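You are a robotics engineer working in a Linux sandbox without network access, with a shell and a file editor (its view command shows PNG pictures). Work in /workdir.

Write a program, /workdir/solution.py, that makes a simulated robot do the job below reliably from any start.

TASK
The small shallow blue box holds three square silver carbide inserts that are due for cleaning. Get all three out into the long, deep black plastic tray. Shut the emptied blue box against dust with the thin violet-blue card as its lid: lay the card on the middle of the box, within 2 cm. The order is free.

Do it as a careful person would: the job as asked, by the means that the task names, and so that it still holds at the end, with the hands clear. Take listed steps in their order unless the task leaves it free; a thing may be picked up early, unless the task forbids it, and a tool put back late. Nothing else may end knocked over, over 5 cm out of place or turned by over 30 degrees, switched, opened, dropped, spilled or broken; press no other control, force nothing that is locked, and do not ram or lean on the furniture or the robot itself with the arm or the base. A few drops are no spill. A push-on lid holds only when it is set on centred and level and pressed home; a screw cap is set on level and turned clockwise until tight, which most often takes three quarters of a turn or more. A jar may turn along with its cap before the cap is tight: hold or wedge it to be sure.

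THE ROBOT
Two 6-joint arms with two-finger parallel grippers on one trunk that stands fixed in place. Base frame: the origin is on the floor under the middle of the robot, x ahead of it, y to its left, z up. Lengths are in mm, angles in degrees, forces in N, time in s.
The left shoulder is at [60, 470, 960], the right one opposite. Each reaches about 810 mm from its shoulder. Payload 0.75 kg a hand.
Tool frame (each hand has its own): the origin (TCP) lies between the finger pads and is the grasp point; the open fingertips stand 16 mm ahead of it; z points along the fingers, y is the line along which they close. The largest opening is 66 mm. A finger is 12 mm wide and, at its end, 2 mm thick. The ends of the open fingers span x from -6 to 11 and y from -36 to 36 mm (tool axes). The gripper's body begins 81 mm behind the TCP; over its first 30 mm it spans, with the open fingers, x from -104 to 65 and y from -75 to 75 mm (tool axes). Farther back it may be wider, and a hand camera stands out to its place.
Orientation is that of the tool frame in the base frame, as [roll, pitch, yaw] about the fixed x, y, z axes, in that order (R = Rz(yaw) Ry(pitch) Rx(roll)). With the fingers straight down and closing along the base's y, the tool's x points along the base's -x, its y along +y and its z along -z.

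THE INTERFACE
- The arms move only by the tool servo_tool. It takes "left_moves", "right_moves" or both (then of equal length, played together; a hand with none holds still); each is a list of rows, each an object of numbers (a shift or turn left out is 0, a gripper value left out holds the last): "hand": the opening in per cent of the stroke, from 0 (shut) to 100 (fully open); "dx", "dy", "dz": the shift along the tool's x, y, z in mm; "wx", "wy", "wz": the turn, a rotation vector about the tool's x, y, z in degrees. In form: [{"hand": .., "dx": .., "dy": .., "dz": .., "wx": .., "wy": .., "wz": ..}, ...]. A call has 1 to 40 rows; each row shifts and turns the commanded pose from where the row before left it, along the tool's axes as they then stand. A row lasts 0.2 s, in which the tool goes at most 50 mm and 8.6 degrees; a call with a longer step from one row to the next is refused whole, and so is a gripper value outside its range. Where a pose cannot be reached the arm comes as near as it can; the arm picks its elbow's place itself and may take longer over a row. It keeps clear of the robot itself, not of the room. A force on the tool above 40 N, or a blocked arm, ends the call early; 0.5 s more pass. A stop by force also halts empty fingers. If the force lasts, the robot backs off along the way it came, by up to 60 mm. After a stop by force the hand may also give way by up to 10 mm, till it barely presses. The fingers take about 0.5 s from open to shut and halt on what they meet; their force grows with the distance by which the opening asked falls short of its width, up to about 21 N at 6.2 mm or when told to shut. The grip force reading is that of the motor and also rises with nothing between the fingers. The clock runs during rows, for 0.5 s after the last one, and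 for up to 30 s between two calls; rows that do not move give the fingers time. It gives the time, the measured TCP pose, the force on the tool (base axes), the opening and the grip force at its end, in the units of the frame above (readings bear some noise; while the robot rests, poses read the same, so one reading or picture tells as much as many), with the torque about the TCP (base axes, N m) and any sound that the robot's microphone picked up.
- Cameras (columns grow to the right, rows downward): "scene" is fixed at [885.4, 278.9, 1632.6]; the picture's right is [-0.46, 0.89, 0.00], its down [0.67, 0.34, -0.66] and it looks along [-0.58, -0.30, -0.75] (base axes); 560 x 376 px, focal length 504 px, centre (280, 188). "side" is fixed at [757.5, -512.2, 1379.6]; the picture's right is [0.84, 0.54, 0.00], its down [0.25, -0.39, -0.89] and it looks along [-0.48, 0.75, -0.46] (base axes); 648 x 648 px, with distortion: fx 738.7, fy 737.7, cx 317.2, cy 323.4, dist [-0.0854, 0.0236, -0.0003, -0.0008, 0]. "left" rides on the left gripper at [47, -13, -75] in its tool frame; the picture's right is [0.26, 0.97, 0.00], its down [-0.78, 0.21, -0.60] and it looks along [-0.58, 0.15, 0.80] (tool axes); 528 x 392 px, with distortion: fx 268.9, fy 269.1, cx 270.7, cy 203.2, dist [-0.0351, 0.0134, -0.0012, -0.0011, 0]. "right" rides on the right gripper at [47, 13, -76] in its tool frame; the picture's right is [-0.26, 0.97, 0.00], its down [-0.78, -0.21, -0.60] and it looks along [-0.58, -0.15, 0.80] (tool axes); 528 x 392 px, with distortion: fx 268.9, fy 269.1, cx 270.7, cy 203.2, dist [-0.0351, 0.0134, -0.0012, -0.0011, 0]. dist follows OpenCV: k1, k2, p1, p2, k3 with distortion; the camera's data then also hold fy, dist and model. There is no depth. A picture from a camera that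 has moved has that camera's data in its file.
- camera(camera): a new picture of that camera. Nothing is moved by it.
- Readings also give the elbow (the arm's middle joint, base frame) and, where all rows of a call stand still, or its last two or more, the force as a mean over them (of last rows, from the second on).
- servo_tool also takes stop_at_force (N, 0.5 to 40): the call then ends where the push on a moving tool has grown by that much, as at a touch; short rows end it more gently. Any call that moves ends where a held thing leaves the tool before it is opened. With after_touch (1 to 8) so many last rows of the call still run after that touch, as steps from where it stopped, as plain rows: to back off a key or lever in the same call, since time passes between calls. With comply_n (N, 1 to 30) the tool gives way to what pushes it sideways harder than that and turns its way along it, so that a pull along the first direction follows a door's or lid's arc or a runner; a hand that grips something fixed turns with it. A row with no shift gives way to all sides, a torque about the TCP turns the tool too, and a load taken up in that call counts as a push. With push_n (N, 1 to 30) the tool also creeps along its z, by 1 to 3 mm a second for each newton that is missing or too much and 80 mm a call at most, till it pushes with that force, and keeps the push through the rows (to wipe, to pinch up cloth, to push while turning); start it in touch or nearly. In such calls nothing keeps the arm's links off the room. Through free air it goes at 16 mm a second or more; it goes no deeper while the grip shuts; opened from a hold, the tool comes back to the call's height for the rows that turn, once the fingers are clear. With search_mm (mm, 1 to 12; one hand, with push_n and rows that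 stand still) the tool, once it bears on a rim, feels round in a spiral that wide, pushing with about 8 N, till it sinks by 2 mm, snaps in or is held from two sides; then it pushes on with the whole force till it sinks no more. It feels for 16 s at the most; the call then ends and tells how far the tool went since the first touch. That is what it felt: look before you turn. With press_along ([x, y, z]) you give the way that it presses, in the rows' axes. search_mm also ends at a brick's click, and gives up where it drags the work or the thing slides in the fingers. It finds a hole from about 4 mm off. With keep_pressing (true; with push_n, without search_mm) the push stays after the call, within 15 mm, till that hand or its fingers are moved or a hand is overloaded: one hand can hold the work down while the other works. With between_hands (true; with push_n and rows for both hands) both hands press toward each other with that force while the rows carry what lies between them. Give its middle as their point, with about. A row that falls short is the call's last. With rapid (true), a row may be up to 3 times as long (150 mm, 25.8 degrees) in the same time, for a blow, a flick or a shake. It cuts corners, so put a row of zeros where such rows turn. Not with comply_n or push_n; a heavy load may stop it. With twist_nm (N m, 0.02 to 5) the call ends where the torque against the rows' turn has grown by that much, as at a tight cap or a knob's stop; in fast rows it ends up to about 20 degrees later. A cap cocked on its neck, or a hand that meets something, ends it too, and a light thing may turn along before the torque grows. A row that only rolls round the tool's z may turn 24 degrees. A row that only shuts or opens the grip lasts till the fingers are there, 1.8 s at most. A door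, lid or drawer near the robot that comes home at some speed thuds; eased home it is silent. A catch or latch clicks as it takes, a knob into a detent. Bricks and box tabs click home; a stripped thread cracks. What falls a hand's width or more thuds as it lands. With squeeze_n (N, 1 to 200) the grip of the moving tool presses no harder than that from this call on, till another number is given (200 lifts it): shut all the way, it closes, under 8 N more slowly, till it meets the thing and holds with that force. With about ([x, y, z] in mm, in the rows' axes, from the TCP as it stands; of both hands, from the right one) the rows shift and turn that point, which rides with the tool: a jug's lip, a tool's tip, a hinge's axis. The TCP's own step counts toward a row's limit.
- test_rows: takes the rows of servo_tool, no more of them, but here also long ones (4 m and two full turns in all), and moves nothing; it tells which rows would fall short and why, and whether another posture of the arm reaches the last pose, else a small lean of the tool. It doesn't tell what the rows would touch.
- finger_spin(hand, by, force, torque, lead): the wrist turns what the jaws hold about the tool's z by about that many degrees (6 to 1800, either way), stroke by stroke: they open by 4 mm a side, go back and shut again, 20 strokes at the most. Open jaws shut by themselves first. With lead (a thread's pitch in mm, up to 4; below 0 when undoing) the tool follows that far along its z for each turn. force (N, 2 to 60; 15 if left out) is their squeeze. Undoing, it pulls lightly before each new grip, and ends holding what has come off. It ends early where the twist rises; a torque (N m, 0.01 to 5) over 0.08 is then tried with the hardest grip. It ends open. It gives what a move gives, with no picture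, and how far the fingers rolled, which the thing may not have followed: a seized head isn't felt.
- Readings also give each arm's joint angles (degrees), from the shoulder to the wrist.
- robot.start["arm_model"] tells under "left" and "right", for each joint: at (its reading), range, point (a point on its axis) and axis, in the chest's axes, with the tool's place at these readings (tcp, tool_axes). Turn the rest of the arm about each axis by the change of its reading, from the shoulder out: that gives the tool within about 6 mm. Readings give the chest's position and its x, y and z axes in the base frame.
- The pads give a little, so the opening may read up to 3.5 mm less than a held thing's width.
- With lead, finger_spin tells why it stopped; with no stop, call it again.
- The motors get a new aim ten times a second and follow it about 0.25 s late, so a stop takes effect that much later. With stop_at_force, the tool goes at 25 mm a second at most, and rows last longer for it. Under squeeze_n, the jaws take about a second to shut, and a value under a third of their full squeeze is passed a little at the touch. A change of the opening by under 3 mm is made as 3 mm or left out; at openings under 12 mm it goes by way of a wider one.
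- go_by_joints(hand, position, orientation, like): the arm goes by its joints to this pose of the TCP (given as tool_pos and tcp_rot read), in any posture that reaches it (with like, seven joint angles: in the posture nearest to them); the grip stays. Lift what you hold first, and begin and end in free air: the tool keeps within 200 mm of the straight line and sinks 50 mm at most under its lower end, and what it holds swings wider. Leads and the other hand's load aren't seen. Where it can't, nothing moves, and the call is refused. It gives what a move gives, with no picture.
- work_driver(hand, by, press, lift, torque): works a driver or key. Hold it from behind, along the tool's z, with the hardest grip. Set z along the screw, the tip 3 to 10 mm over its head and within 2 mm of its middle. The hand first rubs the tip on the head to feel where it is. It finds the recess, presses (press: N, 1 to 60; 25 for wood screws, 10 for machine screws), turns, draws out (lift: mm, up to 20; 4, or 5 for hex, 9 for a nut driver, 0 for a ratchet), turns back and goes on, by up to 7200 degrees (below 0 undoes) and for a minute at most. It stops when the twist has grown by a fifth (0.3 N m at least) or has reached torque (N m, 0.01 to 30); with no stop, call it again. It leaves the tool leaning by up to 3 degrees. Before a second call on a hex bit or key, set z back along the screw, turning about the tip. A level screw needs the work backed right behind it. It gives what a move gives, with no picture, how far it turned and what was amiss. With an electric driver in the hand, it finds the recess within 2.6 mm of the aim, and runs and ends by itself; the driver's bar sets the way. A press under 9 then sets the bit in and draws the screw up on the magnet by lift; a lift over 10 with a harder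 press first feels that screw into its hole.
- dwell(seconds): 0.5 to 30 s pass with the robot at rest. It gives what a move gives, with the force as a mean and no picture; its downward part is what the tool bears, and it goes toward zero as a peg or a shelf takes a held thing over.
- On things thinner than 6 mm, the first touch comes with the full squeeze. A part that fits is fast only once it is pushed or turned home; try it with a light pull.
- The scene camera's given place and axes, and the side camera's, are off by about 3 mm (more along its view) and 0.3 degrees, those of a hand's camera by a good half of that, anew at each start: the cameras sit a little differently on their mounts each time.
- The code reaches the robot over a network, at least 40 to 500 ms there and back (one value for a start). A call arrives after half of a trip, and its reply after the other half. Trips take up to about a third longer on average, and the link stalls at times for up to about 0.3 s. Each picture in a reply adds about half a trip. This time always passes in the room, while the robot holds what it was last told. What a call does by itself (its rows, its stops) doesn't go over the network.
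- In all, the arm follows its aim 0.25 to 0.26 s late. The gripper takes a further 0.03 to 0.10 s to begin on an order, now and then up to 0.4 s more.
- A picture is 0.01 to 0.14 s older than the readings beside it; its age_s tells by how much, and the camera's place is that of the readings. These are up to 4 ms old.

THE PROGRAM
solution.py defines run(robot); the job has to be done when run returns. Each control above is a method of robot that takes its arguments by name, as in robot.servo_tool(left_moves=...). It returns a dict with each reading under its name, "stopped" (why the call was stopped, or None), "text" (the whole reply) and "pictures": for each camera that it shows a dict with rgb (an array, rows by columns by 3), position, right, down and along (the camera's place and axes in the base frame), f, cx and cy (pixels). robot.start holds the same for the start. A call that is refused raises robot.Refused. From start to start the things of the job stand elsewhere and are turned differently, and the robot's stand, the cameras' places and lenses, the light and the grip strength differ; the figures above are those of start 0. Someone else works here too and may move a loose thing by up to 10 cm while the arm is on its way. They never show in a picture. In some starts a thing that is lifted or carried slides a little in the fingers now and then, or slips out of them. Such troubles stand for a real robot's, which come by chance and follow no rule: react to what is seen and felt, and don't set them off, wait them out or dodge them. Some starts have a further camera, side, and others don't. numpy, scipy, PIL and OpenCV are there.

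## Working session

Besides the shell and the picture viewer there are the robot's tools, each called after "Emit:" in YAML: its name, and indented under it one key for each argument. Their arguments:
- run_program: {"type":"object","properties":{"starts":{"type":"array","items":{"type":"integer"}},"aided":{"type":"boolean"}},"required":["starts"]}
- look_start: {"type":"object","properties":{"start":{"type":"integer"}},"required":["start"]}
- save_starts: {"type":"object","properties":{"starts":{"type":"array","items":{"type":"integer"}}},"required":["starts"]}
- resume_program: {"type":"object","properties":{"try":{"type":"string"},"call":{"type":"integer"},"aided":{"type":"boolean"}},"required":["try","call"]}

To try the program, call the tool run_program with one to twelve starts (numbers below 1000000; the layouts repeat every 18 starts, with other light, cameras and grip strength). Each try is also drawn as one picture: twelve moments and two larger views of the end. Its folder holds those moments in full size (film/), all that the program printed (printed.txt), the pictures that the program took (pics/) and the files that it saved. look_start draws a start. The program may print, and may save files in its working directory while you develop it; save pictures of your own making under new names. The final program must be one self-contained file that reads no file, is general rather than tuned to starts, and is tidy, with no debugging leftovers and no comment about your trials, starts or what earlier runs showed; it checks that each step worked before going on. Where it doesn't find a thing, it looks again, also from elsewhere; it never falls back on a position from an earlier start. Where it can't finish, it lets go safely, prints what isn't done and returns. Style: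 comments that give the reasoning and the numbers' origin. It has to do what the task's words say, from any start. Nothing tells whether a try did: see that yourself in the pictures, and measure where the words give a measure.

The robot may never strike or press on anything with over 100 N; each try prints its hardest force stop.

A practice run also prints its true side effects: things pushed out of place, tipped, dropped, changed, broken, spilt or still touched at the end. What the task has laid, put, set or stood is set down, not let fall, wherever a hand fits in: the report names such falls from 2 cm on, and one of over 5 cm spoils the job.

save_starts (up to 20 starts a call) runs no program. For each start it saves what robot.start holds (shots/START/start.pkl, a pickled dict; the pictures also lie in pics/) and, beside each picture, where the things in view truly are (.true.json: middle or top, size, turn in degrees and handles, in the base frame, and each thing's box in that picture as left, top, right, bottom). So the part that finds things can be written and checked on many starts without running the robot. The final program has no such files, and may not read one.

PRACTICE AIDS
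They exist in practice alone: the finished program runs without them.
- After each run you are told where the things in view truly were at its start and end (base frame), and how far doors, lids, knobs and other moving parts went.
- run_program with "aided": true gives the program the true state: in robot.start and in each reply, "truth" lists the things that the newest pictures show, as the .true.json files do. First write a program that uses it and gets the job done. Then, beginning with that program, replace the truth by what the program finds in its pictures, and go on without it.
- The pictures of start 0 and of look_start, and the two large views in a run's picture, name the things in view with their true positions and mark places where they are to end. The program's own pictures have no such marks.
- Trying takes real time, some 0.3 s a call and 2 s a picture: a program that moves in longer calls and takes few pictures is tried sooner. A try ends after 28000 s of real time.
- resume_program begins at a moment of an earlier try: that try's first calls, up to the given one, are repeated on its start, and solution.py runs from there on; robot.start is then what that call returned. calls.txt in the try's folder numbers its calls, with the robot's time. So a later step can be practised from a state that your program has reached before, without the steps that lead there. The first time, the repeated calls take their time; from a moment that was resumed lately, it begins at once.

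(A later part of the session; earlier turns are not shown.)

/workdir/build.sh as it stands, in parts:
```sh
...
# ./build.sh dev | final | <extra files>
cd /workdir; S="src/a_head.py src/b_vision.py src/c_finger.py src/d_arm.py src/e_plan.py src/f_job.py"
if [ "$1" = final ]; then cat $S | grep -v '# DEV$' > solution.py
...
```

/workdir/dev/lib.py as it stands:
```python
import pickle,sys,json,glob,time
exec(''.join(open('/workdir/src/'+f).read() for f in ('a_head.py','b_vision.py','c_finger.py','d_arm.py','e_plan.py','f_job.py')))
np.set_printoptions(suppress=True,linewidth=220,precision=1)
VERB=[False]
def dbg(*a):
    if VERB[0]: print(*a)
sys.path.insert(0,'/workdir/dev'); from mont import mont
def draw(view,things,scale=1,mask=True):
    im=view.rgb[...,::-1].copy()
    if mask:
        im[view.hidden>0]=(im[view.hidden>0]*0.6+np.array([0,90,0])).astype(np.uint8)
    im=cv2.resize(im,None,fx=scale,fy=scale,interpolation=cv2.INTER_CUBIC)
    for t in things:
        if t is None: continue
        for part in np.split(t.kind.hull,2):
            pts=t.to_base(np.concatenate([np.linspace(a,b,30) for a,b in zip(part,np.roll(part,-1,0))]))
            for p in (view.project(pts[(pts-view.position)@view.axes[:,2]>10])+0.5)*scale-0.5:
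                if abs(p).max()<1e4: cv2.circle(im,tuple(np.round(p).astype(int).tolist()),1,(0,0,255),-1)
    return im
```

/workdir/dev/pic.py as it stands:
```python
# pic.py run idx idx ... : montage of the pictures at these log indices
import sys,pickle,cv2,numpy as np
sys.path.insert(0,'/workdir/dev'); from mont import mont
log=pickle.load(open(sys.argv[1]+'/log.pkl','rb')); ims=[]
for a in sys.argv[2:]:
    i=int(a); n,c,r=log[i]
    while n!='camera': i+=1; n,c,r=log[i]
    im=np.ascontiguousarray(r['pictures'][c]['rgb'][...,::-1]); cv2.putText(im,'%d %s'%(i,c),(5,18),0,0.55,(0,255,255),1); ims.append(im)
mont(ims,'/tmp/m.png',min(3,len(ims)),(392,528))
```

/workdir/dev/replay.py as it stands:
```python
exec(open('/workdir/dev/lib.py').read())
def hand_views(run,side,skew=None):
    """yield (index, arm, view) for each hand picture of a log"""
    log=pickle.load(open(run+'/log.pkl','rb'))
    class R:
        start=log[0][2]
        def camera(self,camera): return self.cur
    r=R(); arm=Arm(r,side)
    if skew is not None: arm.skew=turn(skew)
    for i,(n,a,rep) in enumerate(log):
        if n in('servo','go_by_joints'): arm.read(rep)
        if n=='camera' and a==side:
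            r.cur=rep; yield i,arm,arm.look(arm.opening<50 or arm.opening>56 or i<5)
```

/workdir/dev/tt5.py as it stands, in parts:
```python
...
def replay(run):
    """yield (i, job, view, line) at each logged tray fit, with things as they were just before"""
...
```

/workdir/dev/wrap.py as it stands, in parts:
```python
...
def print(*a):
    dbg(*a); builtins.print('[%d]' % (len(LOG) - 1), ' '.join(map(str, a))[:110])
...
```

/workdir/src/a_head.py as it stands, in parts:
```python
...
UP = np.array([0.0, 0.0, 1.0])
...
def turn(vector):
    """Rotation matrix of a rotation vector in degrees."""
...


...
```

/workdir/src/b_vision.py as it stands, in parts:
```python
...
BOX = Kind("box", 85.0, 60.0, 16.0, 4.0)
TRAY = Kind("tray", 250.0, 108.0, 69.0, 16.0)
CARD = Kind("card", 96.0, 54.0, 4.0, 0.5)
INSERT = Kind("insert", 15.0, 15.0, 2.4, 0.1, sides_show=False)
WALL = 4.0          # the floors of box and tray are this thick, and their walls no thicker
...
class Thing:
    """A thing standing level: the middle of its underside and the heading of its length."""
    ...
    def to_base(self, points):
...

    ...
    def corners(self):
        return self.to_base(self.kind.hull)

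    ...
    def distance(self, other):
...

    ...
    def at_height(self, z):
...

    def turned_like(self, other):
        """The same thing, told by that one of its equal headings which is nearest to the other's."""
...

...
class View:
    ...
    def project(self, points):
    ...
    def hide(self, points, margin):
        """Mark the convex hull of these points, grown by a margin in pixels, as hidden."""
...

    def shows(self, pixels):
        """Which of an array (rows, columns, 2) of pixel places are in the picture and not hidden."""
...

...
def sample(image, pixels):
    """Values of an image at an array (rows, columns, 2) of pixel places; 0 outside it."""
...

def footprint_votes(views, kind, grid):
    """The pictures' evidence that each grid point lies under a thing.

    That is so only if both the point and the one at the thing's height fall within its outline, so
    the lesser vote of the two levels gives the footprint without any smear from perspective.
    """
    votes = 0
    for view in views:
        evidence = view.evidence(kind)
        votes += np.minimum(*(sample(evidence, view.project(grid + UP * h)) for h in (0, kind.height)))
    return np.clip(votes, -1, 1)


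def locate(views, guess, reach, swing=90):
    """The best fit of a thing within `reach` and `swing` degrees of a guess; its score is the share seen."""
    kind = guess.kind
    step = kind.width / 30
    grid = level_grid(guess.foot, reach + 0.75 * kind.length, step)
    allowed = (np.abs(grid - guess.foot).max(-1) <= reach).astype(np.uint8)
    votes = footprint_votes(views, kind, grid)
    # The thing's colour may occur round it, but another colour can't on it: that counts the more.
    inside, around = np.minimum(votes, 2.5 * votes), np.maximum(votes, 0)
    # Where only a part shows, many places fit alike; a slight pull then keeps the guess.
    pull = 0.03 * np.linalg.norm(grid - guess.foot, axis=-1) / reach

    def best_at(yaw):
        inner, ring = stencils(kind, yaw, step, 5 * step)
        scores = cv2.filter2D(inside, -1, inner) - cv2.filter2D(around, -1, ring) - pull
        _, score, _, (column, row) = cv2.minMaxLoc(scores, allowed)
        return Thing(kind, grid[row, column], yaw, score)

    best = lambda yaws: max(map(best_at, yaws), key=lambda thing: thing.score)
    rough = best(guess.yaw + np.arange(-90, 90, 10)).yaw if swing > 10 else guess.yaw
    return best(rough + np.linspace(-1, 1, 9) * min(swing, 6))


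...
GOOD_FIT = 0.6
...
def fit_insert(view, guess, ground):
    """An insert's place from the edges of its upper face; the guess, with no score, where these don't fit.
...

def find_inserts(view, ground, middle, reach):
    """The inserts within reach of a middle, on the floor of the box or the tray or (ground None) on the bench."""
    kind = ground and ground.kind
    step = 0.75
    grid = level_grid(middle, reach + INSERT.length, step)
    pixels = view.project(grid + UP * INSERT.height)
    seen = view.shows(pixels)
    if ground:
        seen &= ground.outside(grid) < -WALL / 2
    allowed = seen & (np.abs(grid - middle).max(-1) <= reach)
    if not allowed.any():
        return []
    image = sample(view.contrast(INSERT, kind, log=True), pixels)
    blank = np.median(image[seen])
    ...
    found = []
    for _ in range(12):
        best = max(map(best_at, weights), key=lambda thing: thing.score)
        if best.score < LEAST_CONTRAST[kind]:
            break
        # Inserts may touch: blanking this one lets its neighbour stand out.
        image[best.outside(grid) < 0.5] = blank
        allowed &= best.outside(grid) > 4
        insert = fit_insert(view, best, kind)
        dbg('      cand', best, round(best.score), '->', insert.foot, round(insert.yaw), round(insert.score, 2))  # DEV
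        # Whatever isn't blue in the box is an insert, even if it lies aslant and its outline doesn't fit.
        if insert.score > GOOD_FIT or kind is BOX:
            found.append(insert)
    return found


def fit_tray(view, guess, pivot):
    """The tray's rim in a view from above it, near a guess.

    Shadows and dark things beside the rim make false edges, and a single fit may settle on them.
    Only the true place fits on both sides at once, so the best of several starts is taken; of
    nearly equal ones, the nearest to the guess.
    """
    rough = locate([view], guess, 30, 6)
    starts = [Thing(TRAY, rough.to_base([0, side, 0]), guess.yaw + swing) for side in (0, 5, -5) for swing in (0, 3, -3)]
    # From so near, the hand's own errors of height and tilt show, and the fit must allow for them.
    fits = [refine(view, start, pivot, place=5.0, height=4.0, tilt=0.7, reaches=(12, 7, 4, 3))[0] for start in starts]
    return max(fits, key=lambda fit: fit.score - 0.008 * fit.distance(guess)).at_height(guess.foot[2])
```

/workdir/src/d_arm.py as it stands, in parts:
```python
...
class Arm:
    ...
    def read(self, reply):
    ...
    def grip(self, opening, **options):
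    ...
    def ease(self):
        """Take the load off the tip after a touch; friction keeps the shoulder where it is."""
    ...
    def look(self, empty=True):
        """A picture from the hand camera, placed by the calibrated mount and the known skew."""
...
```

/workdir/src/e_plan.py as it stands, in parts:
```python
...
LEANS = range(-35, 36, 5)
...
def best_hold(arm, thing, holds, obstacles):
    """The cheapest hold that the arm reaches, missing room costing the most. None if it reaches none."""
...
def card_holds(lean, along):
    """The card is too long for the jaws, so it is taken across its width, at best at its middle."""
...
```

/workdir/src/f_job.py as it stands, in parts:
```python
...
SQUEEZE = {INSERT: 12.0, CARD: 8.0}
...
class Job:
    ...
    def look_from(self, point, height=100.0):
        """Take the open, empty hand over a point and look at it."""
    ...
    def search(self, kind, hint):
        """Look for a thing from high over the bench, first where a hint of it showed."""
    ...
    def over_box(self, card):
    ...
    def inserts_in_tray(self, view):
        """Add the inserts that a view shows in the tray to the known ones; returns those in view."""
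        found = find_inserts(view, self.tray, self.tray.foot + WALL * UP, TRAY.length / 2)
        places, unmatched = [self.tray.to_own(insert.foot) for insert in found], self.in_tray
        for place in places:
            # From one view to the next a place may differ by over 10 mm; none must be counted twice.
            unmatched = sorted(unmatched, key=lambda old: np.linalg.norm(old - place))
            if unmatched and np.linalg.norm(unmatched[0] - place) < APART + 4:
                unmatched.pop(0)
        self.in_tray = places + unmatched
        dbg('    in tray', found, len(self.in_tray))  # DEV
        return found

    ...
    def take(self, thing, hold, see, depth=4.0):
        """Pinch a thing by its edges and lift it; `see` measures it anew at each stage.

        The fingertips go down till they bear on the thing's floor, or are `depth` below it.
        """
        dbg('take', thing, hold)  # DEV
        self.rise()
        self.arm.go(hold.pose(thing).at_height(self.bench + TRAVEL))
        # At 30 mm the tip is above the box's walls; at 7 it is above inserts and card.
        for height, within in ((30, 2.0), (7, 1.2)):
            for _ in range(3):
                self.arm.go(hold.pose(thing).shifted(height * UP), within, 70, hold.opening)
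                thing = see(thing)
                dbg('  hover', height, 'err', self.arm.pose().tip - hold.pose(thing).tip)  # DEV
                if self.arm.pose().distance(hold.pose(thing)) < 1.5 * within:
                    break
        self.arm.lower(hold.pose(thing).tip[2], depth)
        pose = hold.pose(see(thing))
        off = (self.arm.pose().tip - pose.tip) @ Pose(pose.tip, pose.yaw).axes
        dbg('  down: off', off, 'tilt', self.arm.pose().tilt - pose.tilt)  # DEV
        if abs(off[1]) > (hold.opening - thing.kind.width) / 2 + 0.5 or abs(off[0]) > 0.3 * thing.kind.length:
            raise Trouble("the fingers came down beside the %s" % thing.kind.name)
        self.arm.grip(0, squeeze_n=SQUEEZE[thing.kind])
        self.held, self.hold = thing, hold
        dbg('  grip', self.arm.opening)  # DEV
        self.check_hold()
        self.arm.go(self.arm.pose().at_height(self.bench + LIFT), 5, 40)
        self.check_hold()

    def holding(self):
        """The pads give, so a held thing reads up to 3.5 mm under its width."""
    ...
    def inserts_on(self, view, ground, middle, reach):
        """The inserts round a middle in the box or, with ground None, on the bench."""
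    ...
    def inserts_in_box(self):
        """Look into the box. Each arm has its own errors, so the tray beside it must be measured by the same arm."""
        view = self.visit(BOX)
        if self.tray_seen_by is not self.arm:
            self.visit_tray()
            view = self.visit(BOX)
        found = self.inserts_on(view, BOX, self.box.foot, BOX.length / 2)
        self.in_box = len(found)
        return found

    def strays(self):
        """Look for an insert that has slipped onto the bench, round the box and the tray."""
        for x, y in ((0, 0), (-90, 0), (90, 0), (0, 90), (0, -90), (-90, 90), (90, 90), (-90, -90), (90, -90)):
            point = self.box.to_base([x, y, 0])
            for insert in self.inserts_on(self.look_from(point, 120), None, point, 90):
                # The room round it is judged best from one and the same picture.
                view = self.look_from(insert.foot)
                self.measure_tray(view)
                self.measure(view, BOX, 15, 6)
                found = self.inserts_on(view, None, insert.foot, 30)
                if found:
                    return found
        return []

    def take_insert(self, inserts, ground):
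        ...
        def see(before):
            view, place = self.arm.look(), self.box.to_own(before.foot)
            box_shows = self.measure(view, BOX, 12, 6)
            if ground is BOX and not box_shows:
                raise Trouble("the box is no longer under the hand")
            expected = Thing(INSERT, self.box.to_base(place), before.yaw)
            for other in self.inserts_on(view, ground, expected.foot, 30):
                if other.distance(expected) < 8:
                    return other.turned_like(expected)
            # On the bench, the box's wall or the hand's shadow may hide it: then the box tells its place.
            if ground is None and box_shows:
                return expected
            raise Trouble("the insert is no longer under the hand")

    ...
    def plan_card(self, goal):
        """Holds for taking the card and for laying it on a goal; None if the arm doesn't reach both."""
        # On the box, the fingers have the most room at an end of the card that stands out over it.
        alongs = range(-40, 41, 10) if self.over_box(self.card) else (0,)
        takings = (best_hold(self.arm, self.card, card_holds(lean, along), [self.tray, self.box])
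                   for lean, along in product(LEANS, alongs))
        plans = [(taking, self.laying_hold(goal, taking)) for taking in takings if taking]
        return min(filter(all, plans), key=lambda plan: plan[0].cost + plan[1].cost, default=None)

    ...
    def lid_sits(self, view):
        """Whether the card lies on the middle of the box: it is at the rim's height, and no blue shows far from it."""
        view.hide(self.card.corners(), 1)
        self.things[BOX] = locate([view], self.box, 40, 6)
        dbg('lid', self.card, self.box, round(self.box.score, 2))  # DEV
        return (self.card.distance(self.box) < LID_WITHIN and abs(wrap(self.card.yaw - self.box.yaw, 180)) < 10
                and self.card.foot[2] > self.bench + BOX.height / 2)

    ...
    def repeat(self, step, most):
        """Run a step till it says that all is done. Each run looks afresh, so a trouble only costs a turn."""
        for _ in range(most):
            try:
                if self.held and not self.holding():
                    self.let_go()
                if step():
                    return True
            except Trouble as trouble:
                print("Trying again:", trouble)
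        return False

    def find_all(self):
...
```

View /tmp/m.png

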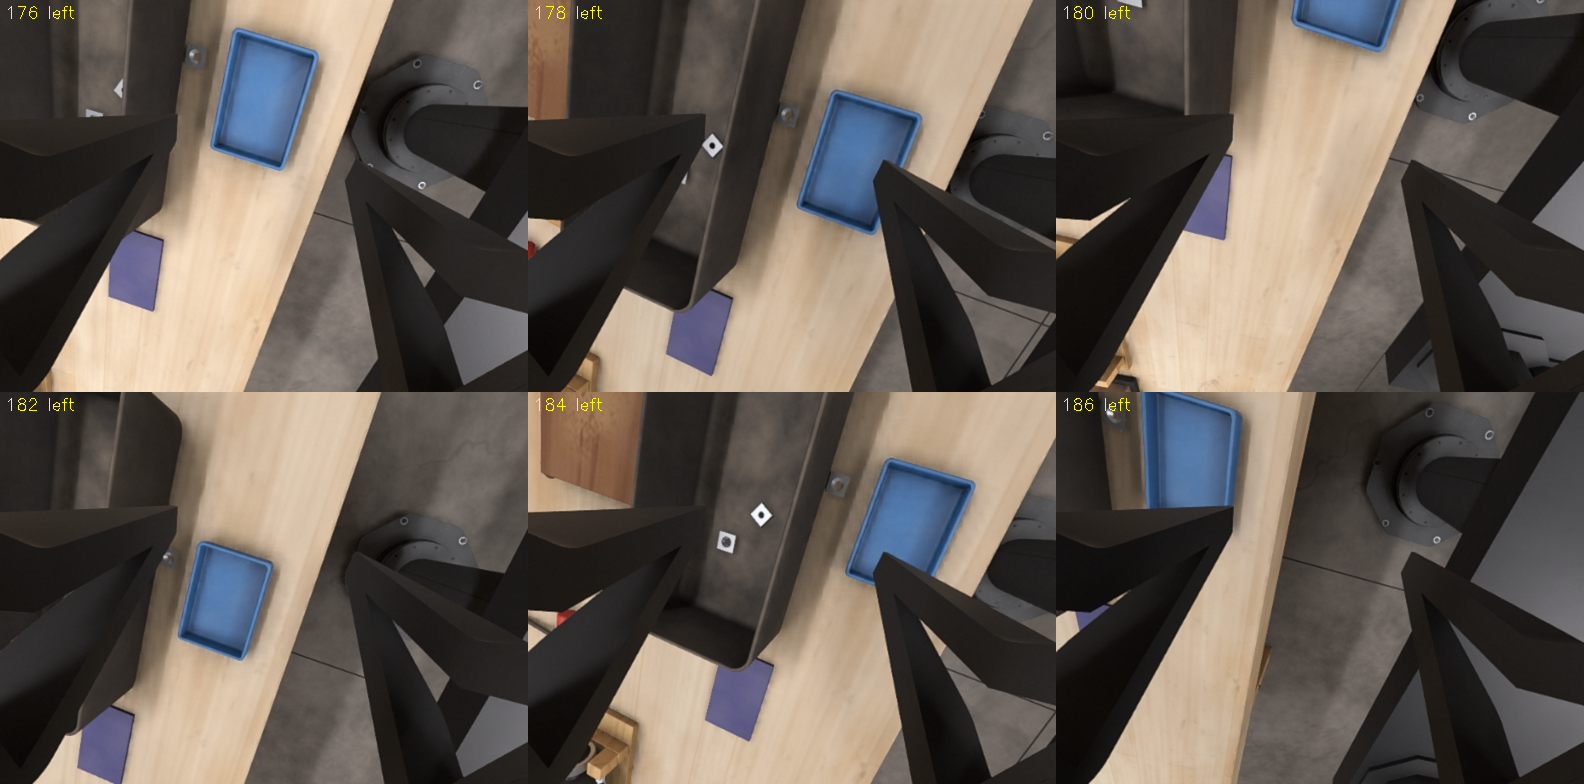

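```bash
cd /workdir && grep -v -E 'scale|hover|lid err|in hand|cand| fit ' runs/013_start7/dbg.txt | awk -F'[][]' '($2>=482 && $2<=660)' | grep -v 'at box card' | cut -c1-190 | head -90
```

```text
[482] INJECT [-2.1 18.1  0. ]
[484] Trying again: injected
[490] lid card at (320.0, -52.6, 896.4), turned -109.0 box at (319.4, -71.3, 881.3), turned -94.8 0.02
[490] card plan (hold(op 64 turn 0 lean -20 roll 0 shift [-32.   0.] up 0 cost 4.6 short 0.0 None), hold(op 61 turn 0 lean -20 roll 0 shift [-32.   0.] up 0 cost 3.0 short 0.0 None))
[490] take card at (320.0, -52.6, 896.4), turned -109.0 hold(op 64 turn 0 lean -20 roll 0 shift [-32.   0.] up 0 cost 4.6 short 0.0 None)
[498]       lower z-floor -5.0 [326.1 -20.3] lag 0.97 -0.20
[499]   down: off [1.8 1.5 4.7] tilt [-1.2  0.4  0. ]
[500]   grip 53.5
[501] route [array([327.9,  22.2, 912.3]), array([331.1,  65.7, 912.3])] hold(op 61 turn 0 lean -20 roll 0 shift [-32.   0.] up 0 cost 1.4 short 0.0 None)
[510]       lower z-floor 1.6 [330.3  63.6] lag 0.81 0.31
[511]       lower z-floor 1.6 [330.4  63.8] lag 0.51 0.38
[512]       lower z-floor 1.6 [330.4  63.7] lag 0.70 0.59
[513]       lower z-floor 1.5 [330.5  63.8] lag 0.89 0.82
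[514]       lower z-floor 1.5 [330.5  63.8] lag 1.08 0.91
[524]     tray tray at (470.3, -77.1, 877.6), turned -95.3 0.94 wrong 0.02
[524]     in tray [insert at (472.3, -154.5, 881.6), turned 50.5] 1
[526] card plan (hold(op 64 turn 0 lean -10 roll 0 shift [-1.  0.] up 0 cost 2.2 short 0.0 None), hold(op 61 turn 0 lean -10 roll 0 shift [-1.  0.] up 0 cost 2.1 short 0.0 None))
[526] take card at (329.6, 31.6, 875.6), turned -96.6 hold(op 64 turn 0 lean -10 roll 0 shift [-1.  0.] up 0 cost 2.2 short 0.0 None)
[533]       lower z-floor 1.1 [331.7  34.4] lag 0.79 0.30
[534]       lower z-floor 1.1 [331.8  34.6] lag 0.50 0.51
[535]       lower z-floor 1.1 [331.8  34.6] lag 0.70 0.62
[536]       lower z-floor 1.1 [331.9  34.7] lag 0.90 0.79
[537]       lower z-floor 1.0 [331.9  34.7] lag 1.10 0.98
[538]   down: off [-0.5 -0.4 -0.9] tilt [ 0.2 -0.   0. ]
[539]   grip 61.0
[539] Trying again: the card isn't in the fingers
[546] card plan (hold(op 64 turn 0 lean -10 roll 0 shift [-1.  0.] up 0 cost 2.6 short 0.0 None), hold(op 61 turn 0 lean -10 roll 0 shift [-1.  0.] up 0 cost 2.1 short 0.0 None))
[546] take card at (331.9, 31.8, 875.7), turned -96.6 hold(op 64 turn 0 lean -10 roll 0 shift [-1.  0.] up 0 cost 2.6 short 0.0 None)
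[552]       lower z-floor 0.9 [332.3  33.4] lag 0.84 0.40
[553]       lower z-floor 0.9 [332.3  33.4] lag 0.60 0.60
[554]       lower z-floor 0.9 [332.4  33.4] lag 0.80 0.78
[555]       lower z-floor 0.9 [332.4  33.5] lag 1.00 1.07
[556]   down: off [ 0.4 -0.7 -1. ] tilt [-0.5  0.2  0. ]
[557]   grip 62.7
[557] Trying again: the card isn't in the fingers
[564] card plan (hold(op 64 turn 0 lean -10 roll 0 shift [-1.  0.] up 0 cost 2.6 short 0.0 None), hold(op 61 turn 0 lean -10 roll 0 shift [-1.  0.] up 0 cost 2.1 short 0.0 None))
[564] take card at (332.0, 31.7, 876.0), turned -96.6 hold(op 64 turn 0 lean -10 roll 0 shift [-1.  0.] up 0 cost 2.6 short 0.0 None)
[570]       lower z-floor 0.8 [331.2  33.2] lag 0.71 0.39
[571]       lower z-floor 0.8 [331.2  33.2] lag 0.59 0.59
[572]       lower z-floor 0.8 [331.3  33.2] lag 0.79 0.77
[573]       lower z-floor 0.7 [331.3  33.1] lag 0.99 0.88
[574]   down: off [ 0.9  0.2 -0.9] tilt [-0.7  0.1  0. ]
[575]   grip 64.3
[575] Trying again: the card isn't in the fingers
[582] card plan (hold(op 64 turn 0 lean -10 roll 0 shift [-1.  0.] up 0 cost 2.6 short 0.0 None), hold(op 61 turn 0 lean -10 roll 0 shift [-1.  0.] up 0 cost 2.1 short 0.0 None))
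[582] take card at (331.8, 32.0, 875.8), turned -96.7 hold(op 64 turn 0 lean -10 roll 0 shift [-1.  0.] up 0 cost 2.6 short 0.0 None)
[592]       lower z-floor 1.2 [330.9  33.6] lag 0.90 0.38
[593]       lower z-floor 1.2 [331.   33.7] lag 0.58 0.58
[594]       lower z-floor 1.3 [331.2  33.7] lag 0.78 0.77
[595]       lower z-floor 1.2 [331.2  33.7] lag 0.98 0.92
[596]   down: off [ 0.2  0.7 -1. ] tilt [-0.4  0.2  0. ]
[597]   grip 53.5
[598] route [array([326.1,  -5.7, 908.3]), array([320.4, -45.5, 908.3])] hold(op 61 turn 0 lean -10 roll 0 shift [-1.  0.] up 0 cost 0.3 short 0.0 None)
[600] INJECT [-1.9 31.   0. ]
[602] Trying again: injected
[607] lid card at (320.6, -46.2, 896.5), turned -99.7 box at (320.1, -73.4, 877.3), turned -94.0 0.05
[607] card plan (hold(op 64 turn 0 lean -10 roll 0 shift [9. 0.] up 0 cost 2.2 short 0.0 None), hold(op 61 turn 0 lean -10 roll 0 shift [9. 0.] up 0 cost 2.1 short 0.0 None))
[607] take card at (320.6, -46.2, 896.5), turned -99.7 hold(op 64 turn 0 lean -10 roll 0 shift [9. 0.] up 0 cost 2.2 short 0.0 None)
[613]       lower z-floor -2.3 [318.6 -56.2] lag 1.02 -0.10
[614]   down: off [ 1.7 -0.1  1.9] tilt [-1.   0.6  0. ]
[615]   grip 59.5
[615] Trying again: the card isn't in the fingers
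[620] lid card at (319.9, -45.0, 896.0), turned -103.9 box at (316.1, -69.4, 877.3), turned -100.0 0.01
[620] card plan (hold(op 64 turn 0 lean -10 roll 0 shift [9. 0.] up 0 cost 2.6 short 0.4 box), hold(op 61 turn 0 lean -10 roll 0 shift [9. 0.] up 0 cost 2.1 short 0.0 None))
[620] take card at (319.9, -45.0, 896.0), turned -103.9 hold(op 64 turn 0 lean -10 roll 0 shift [9. 0.] up 0 cost 2.6 short 0.4 box)
[626]       lower z-floor -4.1 [317.4 -55.2] lag 1.15 -0.14
[627]   down: off [2.7 0.1 3.8] tilt [-1.2  0.4  0. ]
[628]   grip 59.9
[628] Trying again: the card isn't in the fingers
[633] lid card at (318.2, -44.2, 895.9), turned -104.3 box at (314.1, -69.4, 877.3), turned -101.5 0.01
[633] card plan (hold(op 64 turn 0 lean -10 roll 0 shift [9. 0.] up 0 cost 2.7 short 0.5 box), hold(op 61 turn 0 lean -10 roll 0 shift [9. 0.] up 0 cost 2.1 short 0.0 None))
[633] take card at (318.2, -44.2, 895.9), turned -104.3 hold(op 64 turn 0 lean -10 roll 0 shift [9. 0.] up 0 cost 2.7 short 0.5 box)
[641]       lower z-floor -0.4 [317.6 -53.3] lag 1.17 0.09
[642]       lower z-floor -3.0 [317.6 -53.3] lag 0.33 0.03
[643]   down: off [ 0.7 -1.4  2.9] tilt [-1.   0.2  0. ]
[644]   grip 59.5
[644] Trying again: the card isn't in the fingers
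[649] lid card at (319.9, -43.6, 895.9), turned -106.5 box at (314.1, -67.4, 877.3), turned -104.5 0.02
[649] card plan (hold(op 64 turn 0 lean -10 roll 0 shift [9. 0.] up 0 cost 2.7 short 0.5 box), hold(op 61 turn 0 lean -10 roll 0 shift [9. 0.] up 0 cost 2.1 short 0.0 None))
[649] take card at (319.9, -43.6, 895.9), turned -106.5 hold(op 64 turn 0 lean -10 roll 0 shift [9. 0.] up 0 cost 2.7 short 0.5 box)
[655]       lower z-floor -2.2 [316.4 -52.6] lag 1.03 -0.01
[656]   down: off [1.6 0.5 2.3] tilt [-0.9  0.6  0. ]
[657]   grip 59.5
[657] Trying again: the card isn't in the fingers
```

```bash
cd /workdir && grep -v -E 'scale|hover|lid err|in hand|cand| fit ' runs/013_start2/dbg.txt | awk -F'[][]' '($2>=200)' | cut -c1-190 | head -70; python3 dev/pic.py runs/013_start7 527 538 556 574 614 627
```

```text
[201] INJECT [-3.9 18.8  0. ]
[203] Trying again: injected
[208]     at box card at (277.1, -104.5, 898.1), turned 93.7 0.61/0.89 [-0.3 -1.4  0. ]
[208] lid card at (277.1, -104.5, 898.1), turned 93.7 box at (279.5, -121.7, 878.7), turned -88.5 -0.0
[208] card plan (hold(op 64 turn 0 lean 0 roll 0 shift [0. 0.] up 0 cost 0.1 short 0.0 None), hold(op 61 turn 180 lean 0 roll 0 shift [0. 0.] up 0 cost 0.1 short 0.0 None))
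[208] take card at (277.1, -104.5, 898.1), turned 93.7 hold(op 64 turn 0 lean 0 roll 0 shift [0. 0.] up 0 cost 0.1 short 0.0 None)
[211]     at box card at (276.2, -103.9, 896.1), turned 94.4 0.85/0.92 [ 0.8 -0.7  0. ]
[213]     at box card at (275.8, -103.5, 895.6), turned 94.7 0.91/0.92 [ 1.  -0.2  0. ]
[214]       lower z-floor 1.4 [ 275.5 -105.4] lag 1.39 0.68
[215]       lower z-floor -3.4 [ 274.4 -106.6] lag 0.95 0.36
[216]     at box card at (275.5, -103.5, 895.0), turned 94.7 0.90/0.92 [ 1.3 -0.5  0. ]
[216]   down: off [-3.  -1.3  2.8] tilt [-1.1  0.9  0. ]
[217]   grip 59.5
[217] Trying again: the card isn't in the fingers
[222]     at box card at (276.1, -104.8, 898.5), turned 94.2 0.92/0.92 [-0.8 -0.6  0. ]
[222] lid card at (276.1, -104.8, 898.5), turned 94.2 box at (277.5, -121.7, 878.7), turned -87.0 -0.01
[222] card plan (hold(op 64 turn 0 lean 0 roll 0 shift [0. 0.] up 0 cost 0.1 short 0.0 None), hold(op 61 turn 180 lean 0 roll 0 shift [0. 0.] up 0 cost 0.1 short 0.0 None))
[222] take card at (276.1, -104.8, 898.5), turned 94.2 hold(op 64 turn 0 lean 0 roll 0 shift [0. 0.] up 0 cost 0.1 short 0.0 None)
[225]     at box card at (274.9, -104.5, 896.3), turned 94.7 0.83/0.88 [ 0.3 -0.7  0. ]
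[227]     at box card at (274.4, -103.9, 895.4), turned 95.1 0.89/0.96 [ 0.8 -0.1  0. ]
[228]       lower z-floor 0.7 [ 274.1 -105.3] lag 1.29 0.31
[229]       lower z-floor -0.4 [ 273.9 -105.7] lag 0.59 0.48
[230]       lower z-floor -2.8 [ 273.4 -106. ] lag 0.75 0.53
[231]     at box card at (274.1, -103.7, 895.0), turned 95.3 0.91/0.88 [1.1 0.1 0. ]
[231]   down: off [-2.2 -0.9  2.5] tilt [-1.2  0.7  0. ]
[232]   grip 59.5
[232] Trying again: the card isn't in the fingers
[237]     at box card at (275.0, -104.5, 899.0), turned 94.4 0.92/0.92 [-1.4 -0.6  0. ]
[237] lid card at (275.0, -104.5, 899.0), turned 94.4 box at (275.5, -119.7, 878.7), turned -87.0 -0.01
[237] card plan (hold(op 64 turn 0 lean 0 roll 0 shift [0. 0.] up 0 cost 0.1 short 0.0 None), hold(op 61 turn 180 lean 0 roll 0 shift [0. 0.] up 0 cost 0.1 short 0.0 None))
[237] take card at (275.0, -104.5, 899.0), turned 94.4 hold(op 64 turn 0 lean 0 roll 0 shift [0. 0.] up 0 cost 0.1 short 0.0 None)
[240]     at box card at (273.8, -104.6, 896.2), turned 94.9 0.81/0.95 [ 0.1 -0.3  0. ]
[242]     at box card at (273.7, -104.0, 895.7), turned 95.3 0.90/0.93 [0.6 0.  0. ]
[243]       lower z-floor -1.8 [ 272.6 -106.8] lag 1.21 0.27
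[244]       lower z-floor -2.9 [ 272.7 -106.7] lag 0.54 0.35
[245]     at box card at (273.4, -103.6, 895.2), turned 95.4 0.90/0.85 [ 0.9 -0.2  0. ]
[245]   down: off [-3.1 -1.   2.5] tilt [-1.5  0.6  0. ]
[246]   grip 59.5
[246] Trying again: the card isn't in the fingers
[251]     at box card at (274.0, -104.3, 898.6), turned 94.9 0.92/0.87 [-1.  -0.8  0. ]
[251] lid card at (274.0, -104.3, 898.6), turned 94.9 box at (273.5, -111.7, 878.7), turned -85.5 -0.02
[252] The inserts lie in the tray and the card lies on the box.
```

View /tmp/m.png

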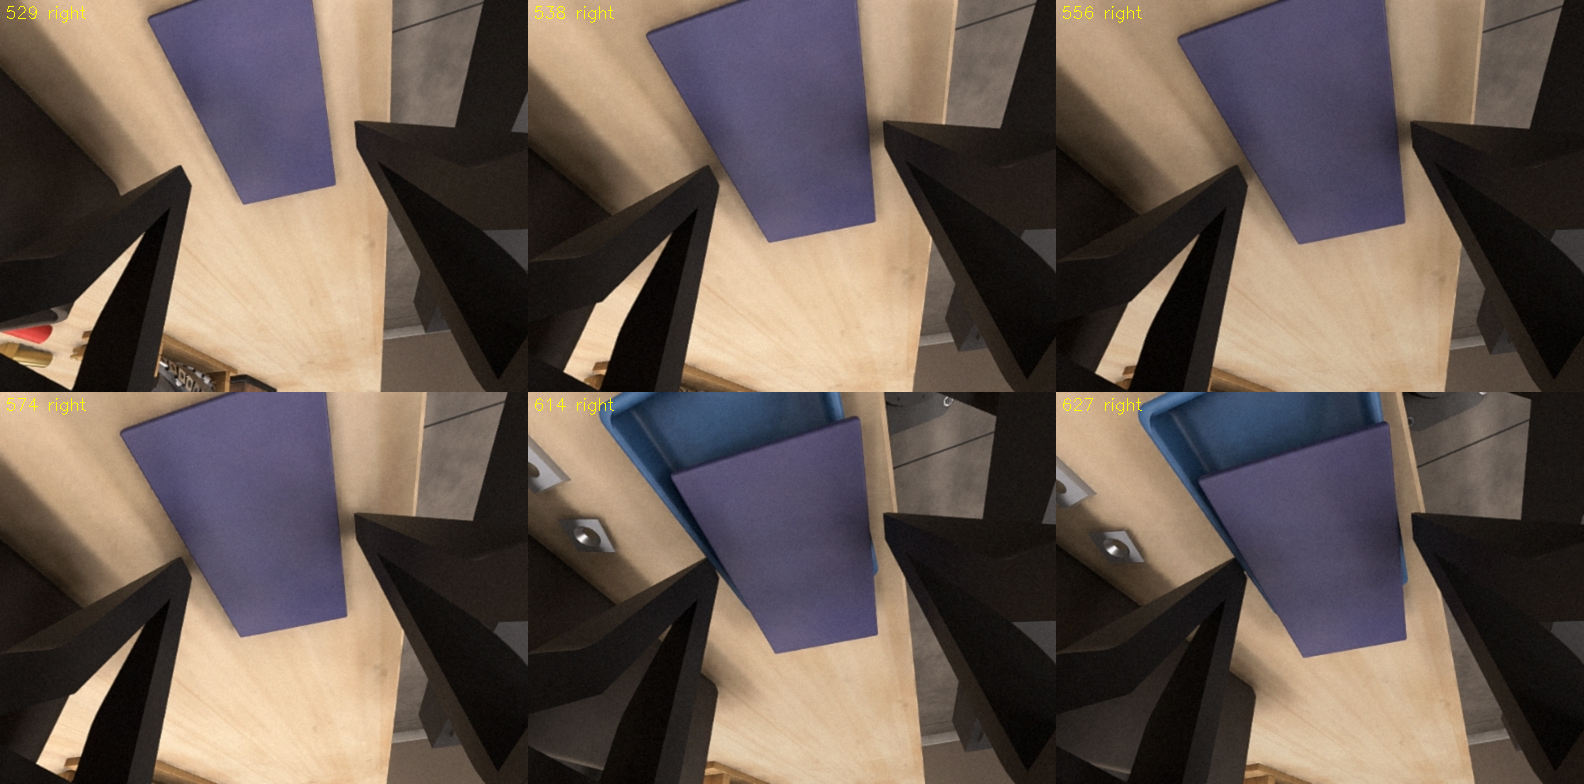

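```bash
cd /workdir && python3 dev/pic.py runs/013_start2 208 237 251; grep -h -E '^\[[0-9]+\] lid card' runs/011_*/dbg.txt runs/012_start{1,3,8,9,16}/dbg.txt runs/013_start{1,9}/dbg.txt | cut -c1-150
```

```text
[177] lid card at (440.9, 34.0, 896.5), turned -88.9 box at (440.7, 34.5, 879.9), turned -90.9 0.01
[189] lid card at (385.5, 29.1, 894.1), turned -85.6 box at (383.9, -25.0, 879.4), turned -91.4 0.3
[205] lid card at (382.0, 45.0, 890.7), turned -86.0 box at (383.9, -37.0, 879.4), turned -92.9 0.39
[360] lid card at (380.8, -22.3, 899.1), turned -91.9 box at (380.4, -26.7, 879.7), turned -91.1 -0.0
[147] lid card at (384.6, -72.5, 897.9), turned -87.7 box at (385.9, -76.5, 880.9), turned -90.9 -0.01
[149] lid card at (341.2, 40.0, 897.7), turned -91.3 box at (341.8, 38.5, 880.3), turned -92.7 -0.0
[271] lid card at (441.3, -15.1, 896.2), turned -93.5 box at (440.9, -18.1, 882.8), turned -93.2 -0.01
[211] lid card at (374.1, -17.6, 899.9), turned -90.4 box at (373.0, -18.5, 880.0), turned -88.9 -0.0
[152] lid card at (335.9, 35.4, 894.3), turned -90.8 box at (335.9, 38.2, 877.4), turned -91.2 -0.01
[184] lid card at (326.0, -30.4, 901.1), turned -90.7 box at (330.0, -29.0, 875.7), turned -93.8 0.01
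[315] lid card at (320.3, 33.0, 900.2), turned -91.0 box at (319.4, 30.1, 883.0), turned -91.8 -0.01
[512] lid card at (385.1, -29.5, 902.5), turned -89.6 box at (389.0, -28.0, 879.3), turned -87.9 -0.01
[368] lid card at (329.3, -51.9, 899.6), turned -89.2 box at (334.4, -49.6, 875.2), turned -91.5 0.02
[481] lid card at (378.0, 25.1, 898.2), turned -94.0 box at (379.9, 26.6, 879.4), turned -91.7 -0.0
[223] lid card at (437.0, -23.4, 896.1), turned -92.0 box at (438.6, -20.6, 883.3), turned -92.3 -0.01
[246] lid card at (335.8, 116.0, 892.5), turned -92.6 box at (326.9, 40.3, 882.9), turned -87.8 0.29
[283] lid card at (332.5, 93.4, 894.9), turned -92.7 box at (325.3, 37.9, 882.8), turned -92.4 0.24
[296] lid card at (333.9, 100.0, 897.4), turned -91.7 box at (325.3, 37.9, 882.8), turned -92.4 0.39
[310] lid card at (335.3, 108.3, 895.8), turned -91.5 box at (327.3, 37.9, 882.8), turned -87.9 0.38
[324] lid card at (334.2, 112.7, 894.7), turned -91.0 box at (327.3, 37.9, 882.8), turned -87.9 0.31
[361] lid card at (320.8, 60.0, 900.8), turned -91.5 box at (327.7, 38.1, 882.7), turned -91.3 0.24
[396] lid card at (323.3, 40.3, 901.6), turned -92.2 box at (321.7, 38.1, 882.7), turned -91.3 -0.01
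[358] lid card at (397.2, 76.9, 889.0), turned 81.6 box at (381.3, 20.6, 879.3), turned -93.6 0.36
[371] lid card at (397.4, 87.2, 890.2), turned 83.4 box at (383.3, 22.6, 879.3), turned -92.1 0.42
[384] lid card at (397.6, 91.5, 890.7), turned 85.3 box at (381.3, 20.6, 879.3), turned -95.1 0.4
[435] lid card at (383.6, 51.9, 897.0), turned -104.0 box at (384.8, 16.3, 879.7), turned -97.4 0.26
[486] lid card at (396.2, 73.3, 889.0), turned 78.5 box at (382.6, 16.6, 879.4), turned -94.4 0.36
[499] lid card at (398.1, 98.3, 888.1), turned 81.8 box at (382.6, 16.6, 879.4), turned -95.9 0.55
[563] lid card at (390.4, 16.0, 898.1), turned -95.2 box at (388.5, 14.0, 879.6), turned -95.0 0.01
```

View /tmp/m.png

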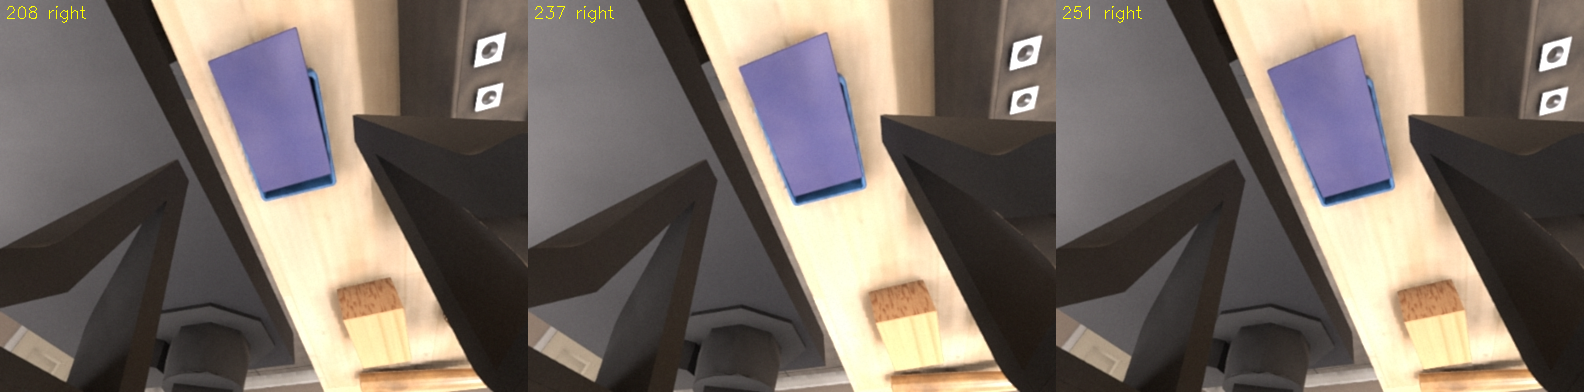

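```bash
cd /workdir && python3 - <<'EOF'
p='src/b_vision.py'; s=open(p).read()
s=s.replace('''def footprint_votes(views, kind, grid):
    """The pictures' evidence that each grid point lies under a thing.

    That is so only if both the point and the one at the thing's height fall within its outline, so
    the lesser vote of the two levels gives the footprint without any smear from perspective.
    """
    votes = 0
    for view in views:
        evidence = view.evidence(kind)
        votes += np.minimum(*(sample(evidence, view.project(grid + UP * h)) for h in (0, kind.height)))
    return np.clip(votes, -1, 1)


def locate(views, guess, reach, swing=90):
''','''def footprint_votes(views, kind, grid, levels=(0, 1)):
    """The pictures' evidence that each grid point lies under a thing.

    That is so only if both the point and the one at the thing's height fall within its outline, so
    the lesser vote of the two levels gives the footprint without any smear from perspective.
    """
    votes = 0
    for view in views:
        evidence = view.evidence(kind)
        votes += np.min([sample(evidence, view.project(grid + UP * level * kind.height)) for level in levels], 0)
    return np.clip(votes, -1, 1)


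def locate(views, guess, reach, swing=90, levels=(0, 1)):
''')
s=s.replace("votes = footprint_votes(views, kind, grid)\n    # The thing's","votes = footprint_votes(views, kind, grid, levels)\n    # The thing's")
s=s.replace('''def find_inserts(view, ground, middle, reach):
    """The inserts within reach of a middle, on the floor of the box or the tray or (ground None) on the bench."""
''','''def find_inserts(view, ground, middle, reach):
    """The inserts within reach of a middle, on the floor of the box or the tray or (ground None) on the bench.

    Those with no score stand out like an insert, but their outline doesn't fit: they may lie aslant, or be something else.
    """
''')
s=s.replace('''        insert = fit_insert(view, best, kind)
        dbg('      cand', best, round(best.score), '->', insert.foot, round(insert.yaw), round(insert.score, 2))  # DEV
        # Whatever isn't blue in the box is an insert, even if it lies aslant and its outline doesn't fit.
        if insert.score > GOOD_FIT or kind is BOX:
            found.append(insert)
    return found
''','''        found.append(fit_insert(view, best, kind))
        dbg('      cand', best, round(best.score), '->', found[-1].foot, round(found[-1].yaw), round(found[-1].score, 2))  # DEV
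    return found


def sure(inserts):
    return [insert for insert in inserts if insert.score > GOOD_FIT]
''')
s=s.replace('''    starts = [Thing(TRAY, rough.to_base([0, side, 0]), guess.yaw + swing) for side in (0, 5, -5) for swing in (0, 3, -3)]
''','''    starts = [Thing(TRAY, near.to_base([0, side, 0]), guess.yaw + swing)
              for near, side, swing in product((guess, rough), (0, 5, -5), (0, 3, -3))]
''')
open(p,'w').write(s)

p='src/f_job.py'; s=open(p).read()
s=s.replace("found = find_inserts(view, self.tray, self.tray.foot + WALL * UP, TRAY.length / 2)","found = sure(find_inserts(view, self.tray, self.tray.foot + WALL * UP, TRAY.length / 2))")
s=s.replace('''        found = self.inserts_on(view, BOX, self.box.foot, BOX.length / 2)
''','''        # Whatever isn't blue in the box is an insert.
        found = self.inserts_on(view, BOX, self.box.foot, BOX.length / 2)
''')
s=s.replace('''            for insert in self.inserts_on(self.look_from(point, 120), None, point, 90):
''','''            for insert in sure(self.inserts_on(self.look_from(point, 120), None, point, 90)):
''')
s=s.replace('''                found = self.inserts_on(view, None, insert.foot, 30)
                if found:
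                    return found
''','''                found = [other for other in self.inserts_on(view, None, insert.foot, 30)
                         if other.score or other.distance(insert) < 12]
                if found:
                    return found
''')
s=s.replace('''            for other in self.inserts_on(view, ground, expected.foot, 30):
                if other.distance(expected) < 8:
                    return other.turned_like(expected)
''','''            nearest = min(self.inserts_on(view, ground, expected.foot, 30), key=expected.distance, default=None)
            # A turn of the wrist can shift all by 10 mm, which the box tells only if it shows.
            if nearest and nearest.distance(expected) < (8 if box_shows else 14):
                return (nearest if nearest.score or ground else Thing(INSERT, nearest.foot, before.yaw)).turned_like(expected)
''')
s=s.replace('''        self.arm.grip(0, squeeze_n=SQUEEZE[thing.kind])
        self.held, self.hold = thing, hold
''','''        self.arm.grip(0, squeeze_n=SQUEEZE[thing.kind])
        if self.arm.opening > thing.kind.width + 1:
            # Friction under the fingertips can stall so light a squeeze.
            dbg('  STALL', self.arm.opening)  # DEV
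            self.arm.ease()
            self.arm.grip(0)
        self.held, self.hold = thing, hold
''')
s=s.replace('''        view.hide(self.card.corners(), 1)
        self.things[BOX] = locate([view], self.box, 40, 6)
''','''        view.hide(self.card.corners(), 1)
        # The card hides the box's foot, so only the rim's level counts.
        self.things[BOX] = locate([view], self.box, 40, 6, levels=(1,))
''')
s=s.replace('''        # On the box, the fingers have the most room at an end of the card that stands out over it.
        alongs = range(-40, 41, 10) if self.over_box(self.card) else (0,)
        takings = (best_hold(self.arm, self.card, card_holds(lean, along), [self.tray, self.box])
                   for lean, along in product(LEANS, alongs))
''','''        # On the box, the fingers can reach below the rim at an end of the card that stands out over it.
        alongs = range(-40, 41, 10) if self.over_box(self.card) else (0,)
        box = self.box.at_height(self.card.foot[2] - (BOX.height / 2 if self.over_box(self.card) else 0))
        takings = (best_hold(self.arm, self.card, card_holds(lean, along), [self.tray, box])
                   for lean, along in product(LEANS, alongs))
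''')
s=s.replace('''                print("Trying again:", trouble)
''','''                print("Trying again:", trouble)
                self.tray_seen_by = None
''')
open(p,'w').write(s)
EOF
cat > dev/state.py <<'EOF'
exec(open('/workdir/dev/replay.py').read())
import re,os
def states(run,want):
    """yield (i, J, view) for hand pictures whose index is in want, with the last logged box/tray/card/skew"""
    f=run+'/dbg.txt' if os.path.exists(run+'/dbg.txt') else run+'/printed.txt'
    L={}
    for l in open(f).read().split('\n'):
        m=re.match(r'\[(\d+)\]',l)
        if m: L.setdefault(int(m[1]),[]).append(l)
    log=pickle.load(open(run+'/log.pkl','rb'))
    class R:
        start=log[0][2]
        def camera(self,camera): return self.cur
    r=R(); J=Job(r); seen={'left':0,'right':0}
    for i,(n,a,rep) in enumerate(log):
        for l in L.get(i-1,[]):
            m=re.search(r'(fit|tray|survey|at box) (box|tray|card) at \(([^)]*)\), turned (\S+) (\S+)(?: \[(.*)\])?',l)
            if m and (m[1]=='survey' and i<8 or float(m[5].split('/')[-1])>0.55 and m[1]!='survey'):
                k={'box':BOX,'tray':TRAY,'card':CARD}[m[2]]; J.things[k]=Thing(k,eval(m[3]),float(m[4]))
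                if m[6] and m[1]=='fit': J.arm.skew=turn([float(x) for x in m[6].split()]); J.arm.levelled=True
        if n in('servo','go_by_joints'):
            for arm in J.arms: arm.read(rep)
        if n=='camera' and a in seen:
            J.arm=J.arms[a=='right']; seen[a]+=1
            if i in want or seen[a]<4:
                r.cur=rep; v=J.arm.look(J.arm.opening>56 or 18<J.arm.opening<50)
                if i in want: yield i,J,v,L.get(i,[])
EOF
cat > dev/tlid.py <<'EOF'
exec(open('/workdir/dev/state.py').read())
for run in sys.argv[1:]:
    want=[int(m) for m in re.findall(r'\[(\d+)\] lid card',open(run+'/dbg.txt').read())]
    for i,J,v,L in states(run,want):
        l=[x for x in L if 'lid card' in x][0]; m=re.search(r'card at \(([^)]*)\), turned (\S+)',l); J.things[CARD]=Thing(CARD,eval(m[1]),float(m[2]))
        ok=J.lid_sits(v); print(run[5:],i,ok,'card-box %s'%(J.card.foot-J.box.foot),'%.2f'%J.box.score,'| was',l[l.index('box at'):])
EOF
python3 dev/tlid.py runs/013_start{2,1,9} runs/011_* runs/012_start{1,3,8,9,16}
```

```text
013_start2 208 False card-box [-2.4 19.2 19.4] 0.07 | was box at (279.5, -121.7, 878.7), turned -88.5 -0.0
013_start2 222 False card-box [-1.4 18.9 19.8] 0.06 | was box at (277.5, -121.7, 878.7), turned -87.0 -0.01
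013_start2 237 False card-box [-0.5 19.2 20.3] 0.04 | was box at (275.5, -119.7, 878.7), turned -87.0 -0.01
013_start2 251 False card-box [-1.5 19.4 19.9] 0.03 | was box at (273.5, -111.7, 878.7), turned -85.5 -0.02
013_start1 246 False card-box [ 8.9 73.7  9.6] 0.30 | was box at (326.9, 40.3, 882.9), turned -87.8 0.29
013_start1 283 False card-box [ 7.2 53.5 12.1] 0.27 | was box at (325.3, 37.9, 882.8), turned -92.4 0.24
013_start1 296 False card-box [ 8.6 60.1 14.6] 0.41 | was box at (325.3, 37.9, 882.8), turned -92.4 0.39
013_start1 310 False card-box [ 8.  68.4 13. ] 0.39 | was box at (327.3, 37.9, 882.8), turned -87.9 0.38
013_start1 324 False card-box [ 6.9 72.8 11.9] 0.32 | was box at (327.3, 37.9, 882.8), turned -87.9 0.31
013_start1 361 False card-box [-6.9 21.9 18.1] 0.25 | was box at (327.7, 38.1, 882.7), turned -91.3 0.24
013_start1 396 True card-box [ 1.6  0.2 18.9] 0.01 | was box at (321.7, 38.1, 882.7), turned -91.3 -0.01
013_start9 358 False card-box [15.9 54.3  9.7] 0.37 | was box at (381.3, 20.6, 879.3), turned -93.6 0.36
013_start9 371 False card-box [14.1 64.6 10.9] 0.44 | was box at (383.3, 22.6, 879.3), turned -92.1 0.42
013_start9 384 False card-box [16.3 70.9 11.4] 0.41 | was box at (381.3, 20.6, 879.3), turned -95.1 0.4
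013_start9 435 False card-box [-1.2 35.6 17.3] 0.30 | was box at (384.8, 16.3, 879.7), turned -97.4 0.26
013_start9 486 False card-box [13.6 56.7  9.6] 0.37 | was box at (382.6, 16.6, 879.4), turned -94.4 0.36
013_start9 499 False card-box [15.5 81.7  8.7] 0.55 | was box at (382.6, 16.6, 879.4), turned -95.9 0.55
013_start9 563 True card-box [ 1.9  2.  18.5] 0.02 | was box at (388.5, 14.0, 879.6), turned -95.0 0.01
011_start0 177 True card-box [ 0.2 -0.5 16.6] 0.01 | was box at (440.7, 34.5, 879.9), turned -90.9 0.01
011_start11 189 False card-box [ 1.6 54.1 14.7] 0.32 | was box at (383.9, -25.0, 879.4), turned -91.4 0.3
011_start11 205 False card-box [-1.9 70.  11.3] 0.40 | was box at (383.9, -37.0, 879.4), turned -92.9 0.39
011_start11 360 True card-box [ 0.4  2.4 19.4] -0.00 | was box at (380.4, -26.7, 879.7), turned -91.1 -0.0
011_start12 147 True card-box [-1.3  2.  17. ] 0.00 | was box at (385.9, -76.5, 880.9), turned -90.9 -0.01
011_start14 149 True card-box [-2.6  1.5 17.4] 0.02 | was box at (341.8, 38.5, 880.3), turned -92.7 -0.0
011_start16 271 True card-box [-1.6 -1.  13.4] 0.01 | was box at (440.9, -18.1, 882.8), turned -93.2 -0.01
011_start17 211 True card-box [ 3.1  0.9 19.9] 0.00 | was box at (373.0, -18.5, 880.0), turned -88.9 -0.0
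011_start4 152 True card-box [-2.  -0.8 16.9] -0.00 | was box at (335.9, 38.2, 877.4), turned -91.2 -0.01
011_start8 184 True card-box [-6.  -3.4 25.4] 0.04 | was box at (330.0, -29.0, 875.7), turned -93.8 0.01
012_start1 315 True card-box [ 0.9  2.9 17.2] -0.00 | was box at (319.4, 30.1, 883.0), turned -91.8 -0.01
012_start3 512 True card-box [-3.9 -1.5 23.2] 0.03 | was box at (389.0, -28.0, 879.3), turned -87.9 -0.01
012_start8 368 True card-box [-5.1 -4.3 24.4] 0.05 | was box at (334.4, -49.6, 875.2), turned -91.5 0.02
012_start9 481 True card-box [-1.9 -1.5 18.8] 0.01 | was box at (379.9, 26.6, 879.4), turned -91.7 -0.0
012_start16 223 True card-box [-1.6 -2.8 12.8] 0.02 | was box at (438.6, -20.6, 883.3), turned -92.3 -0.01
```

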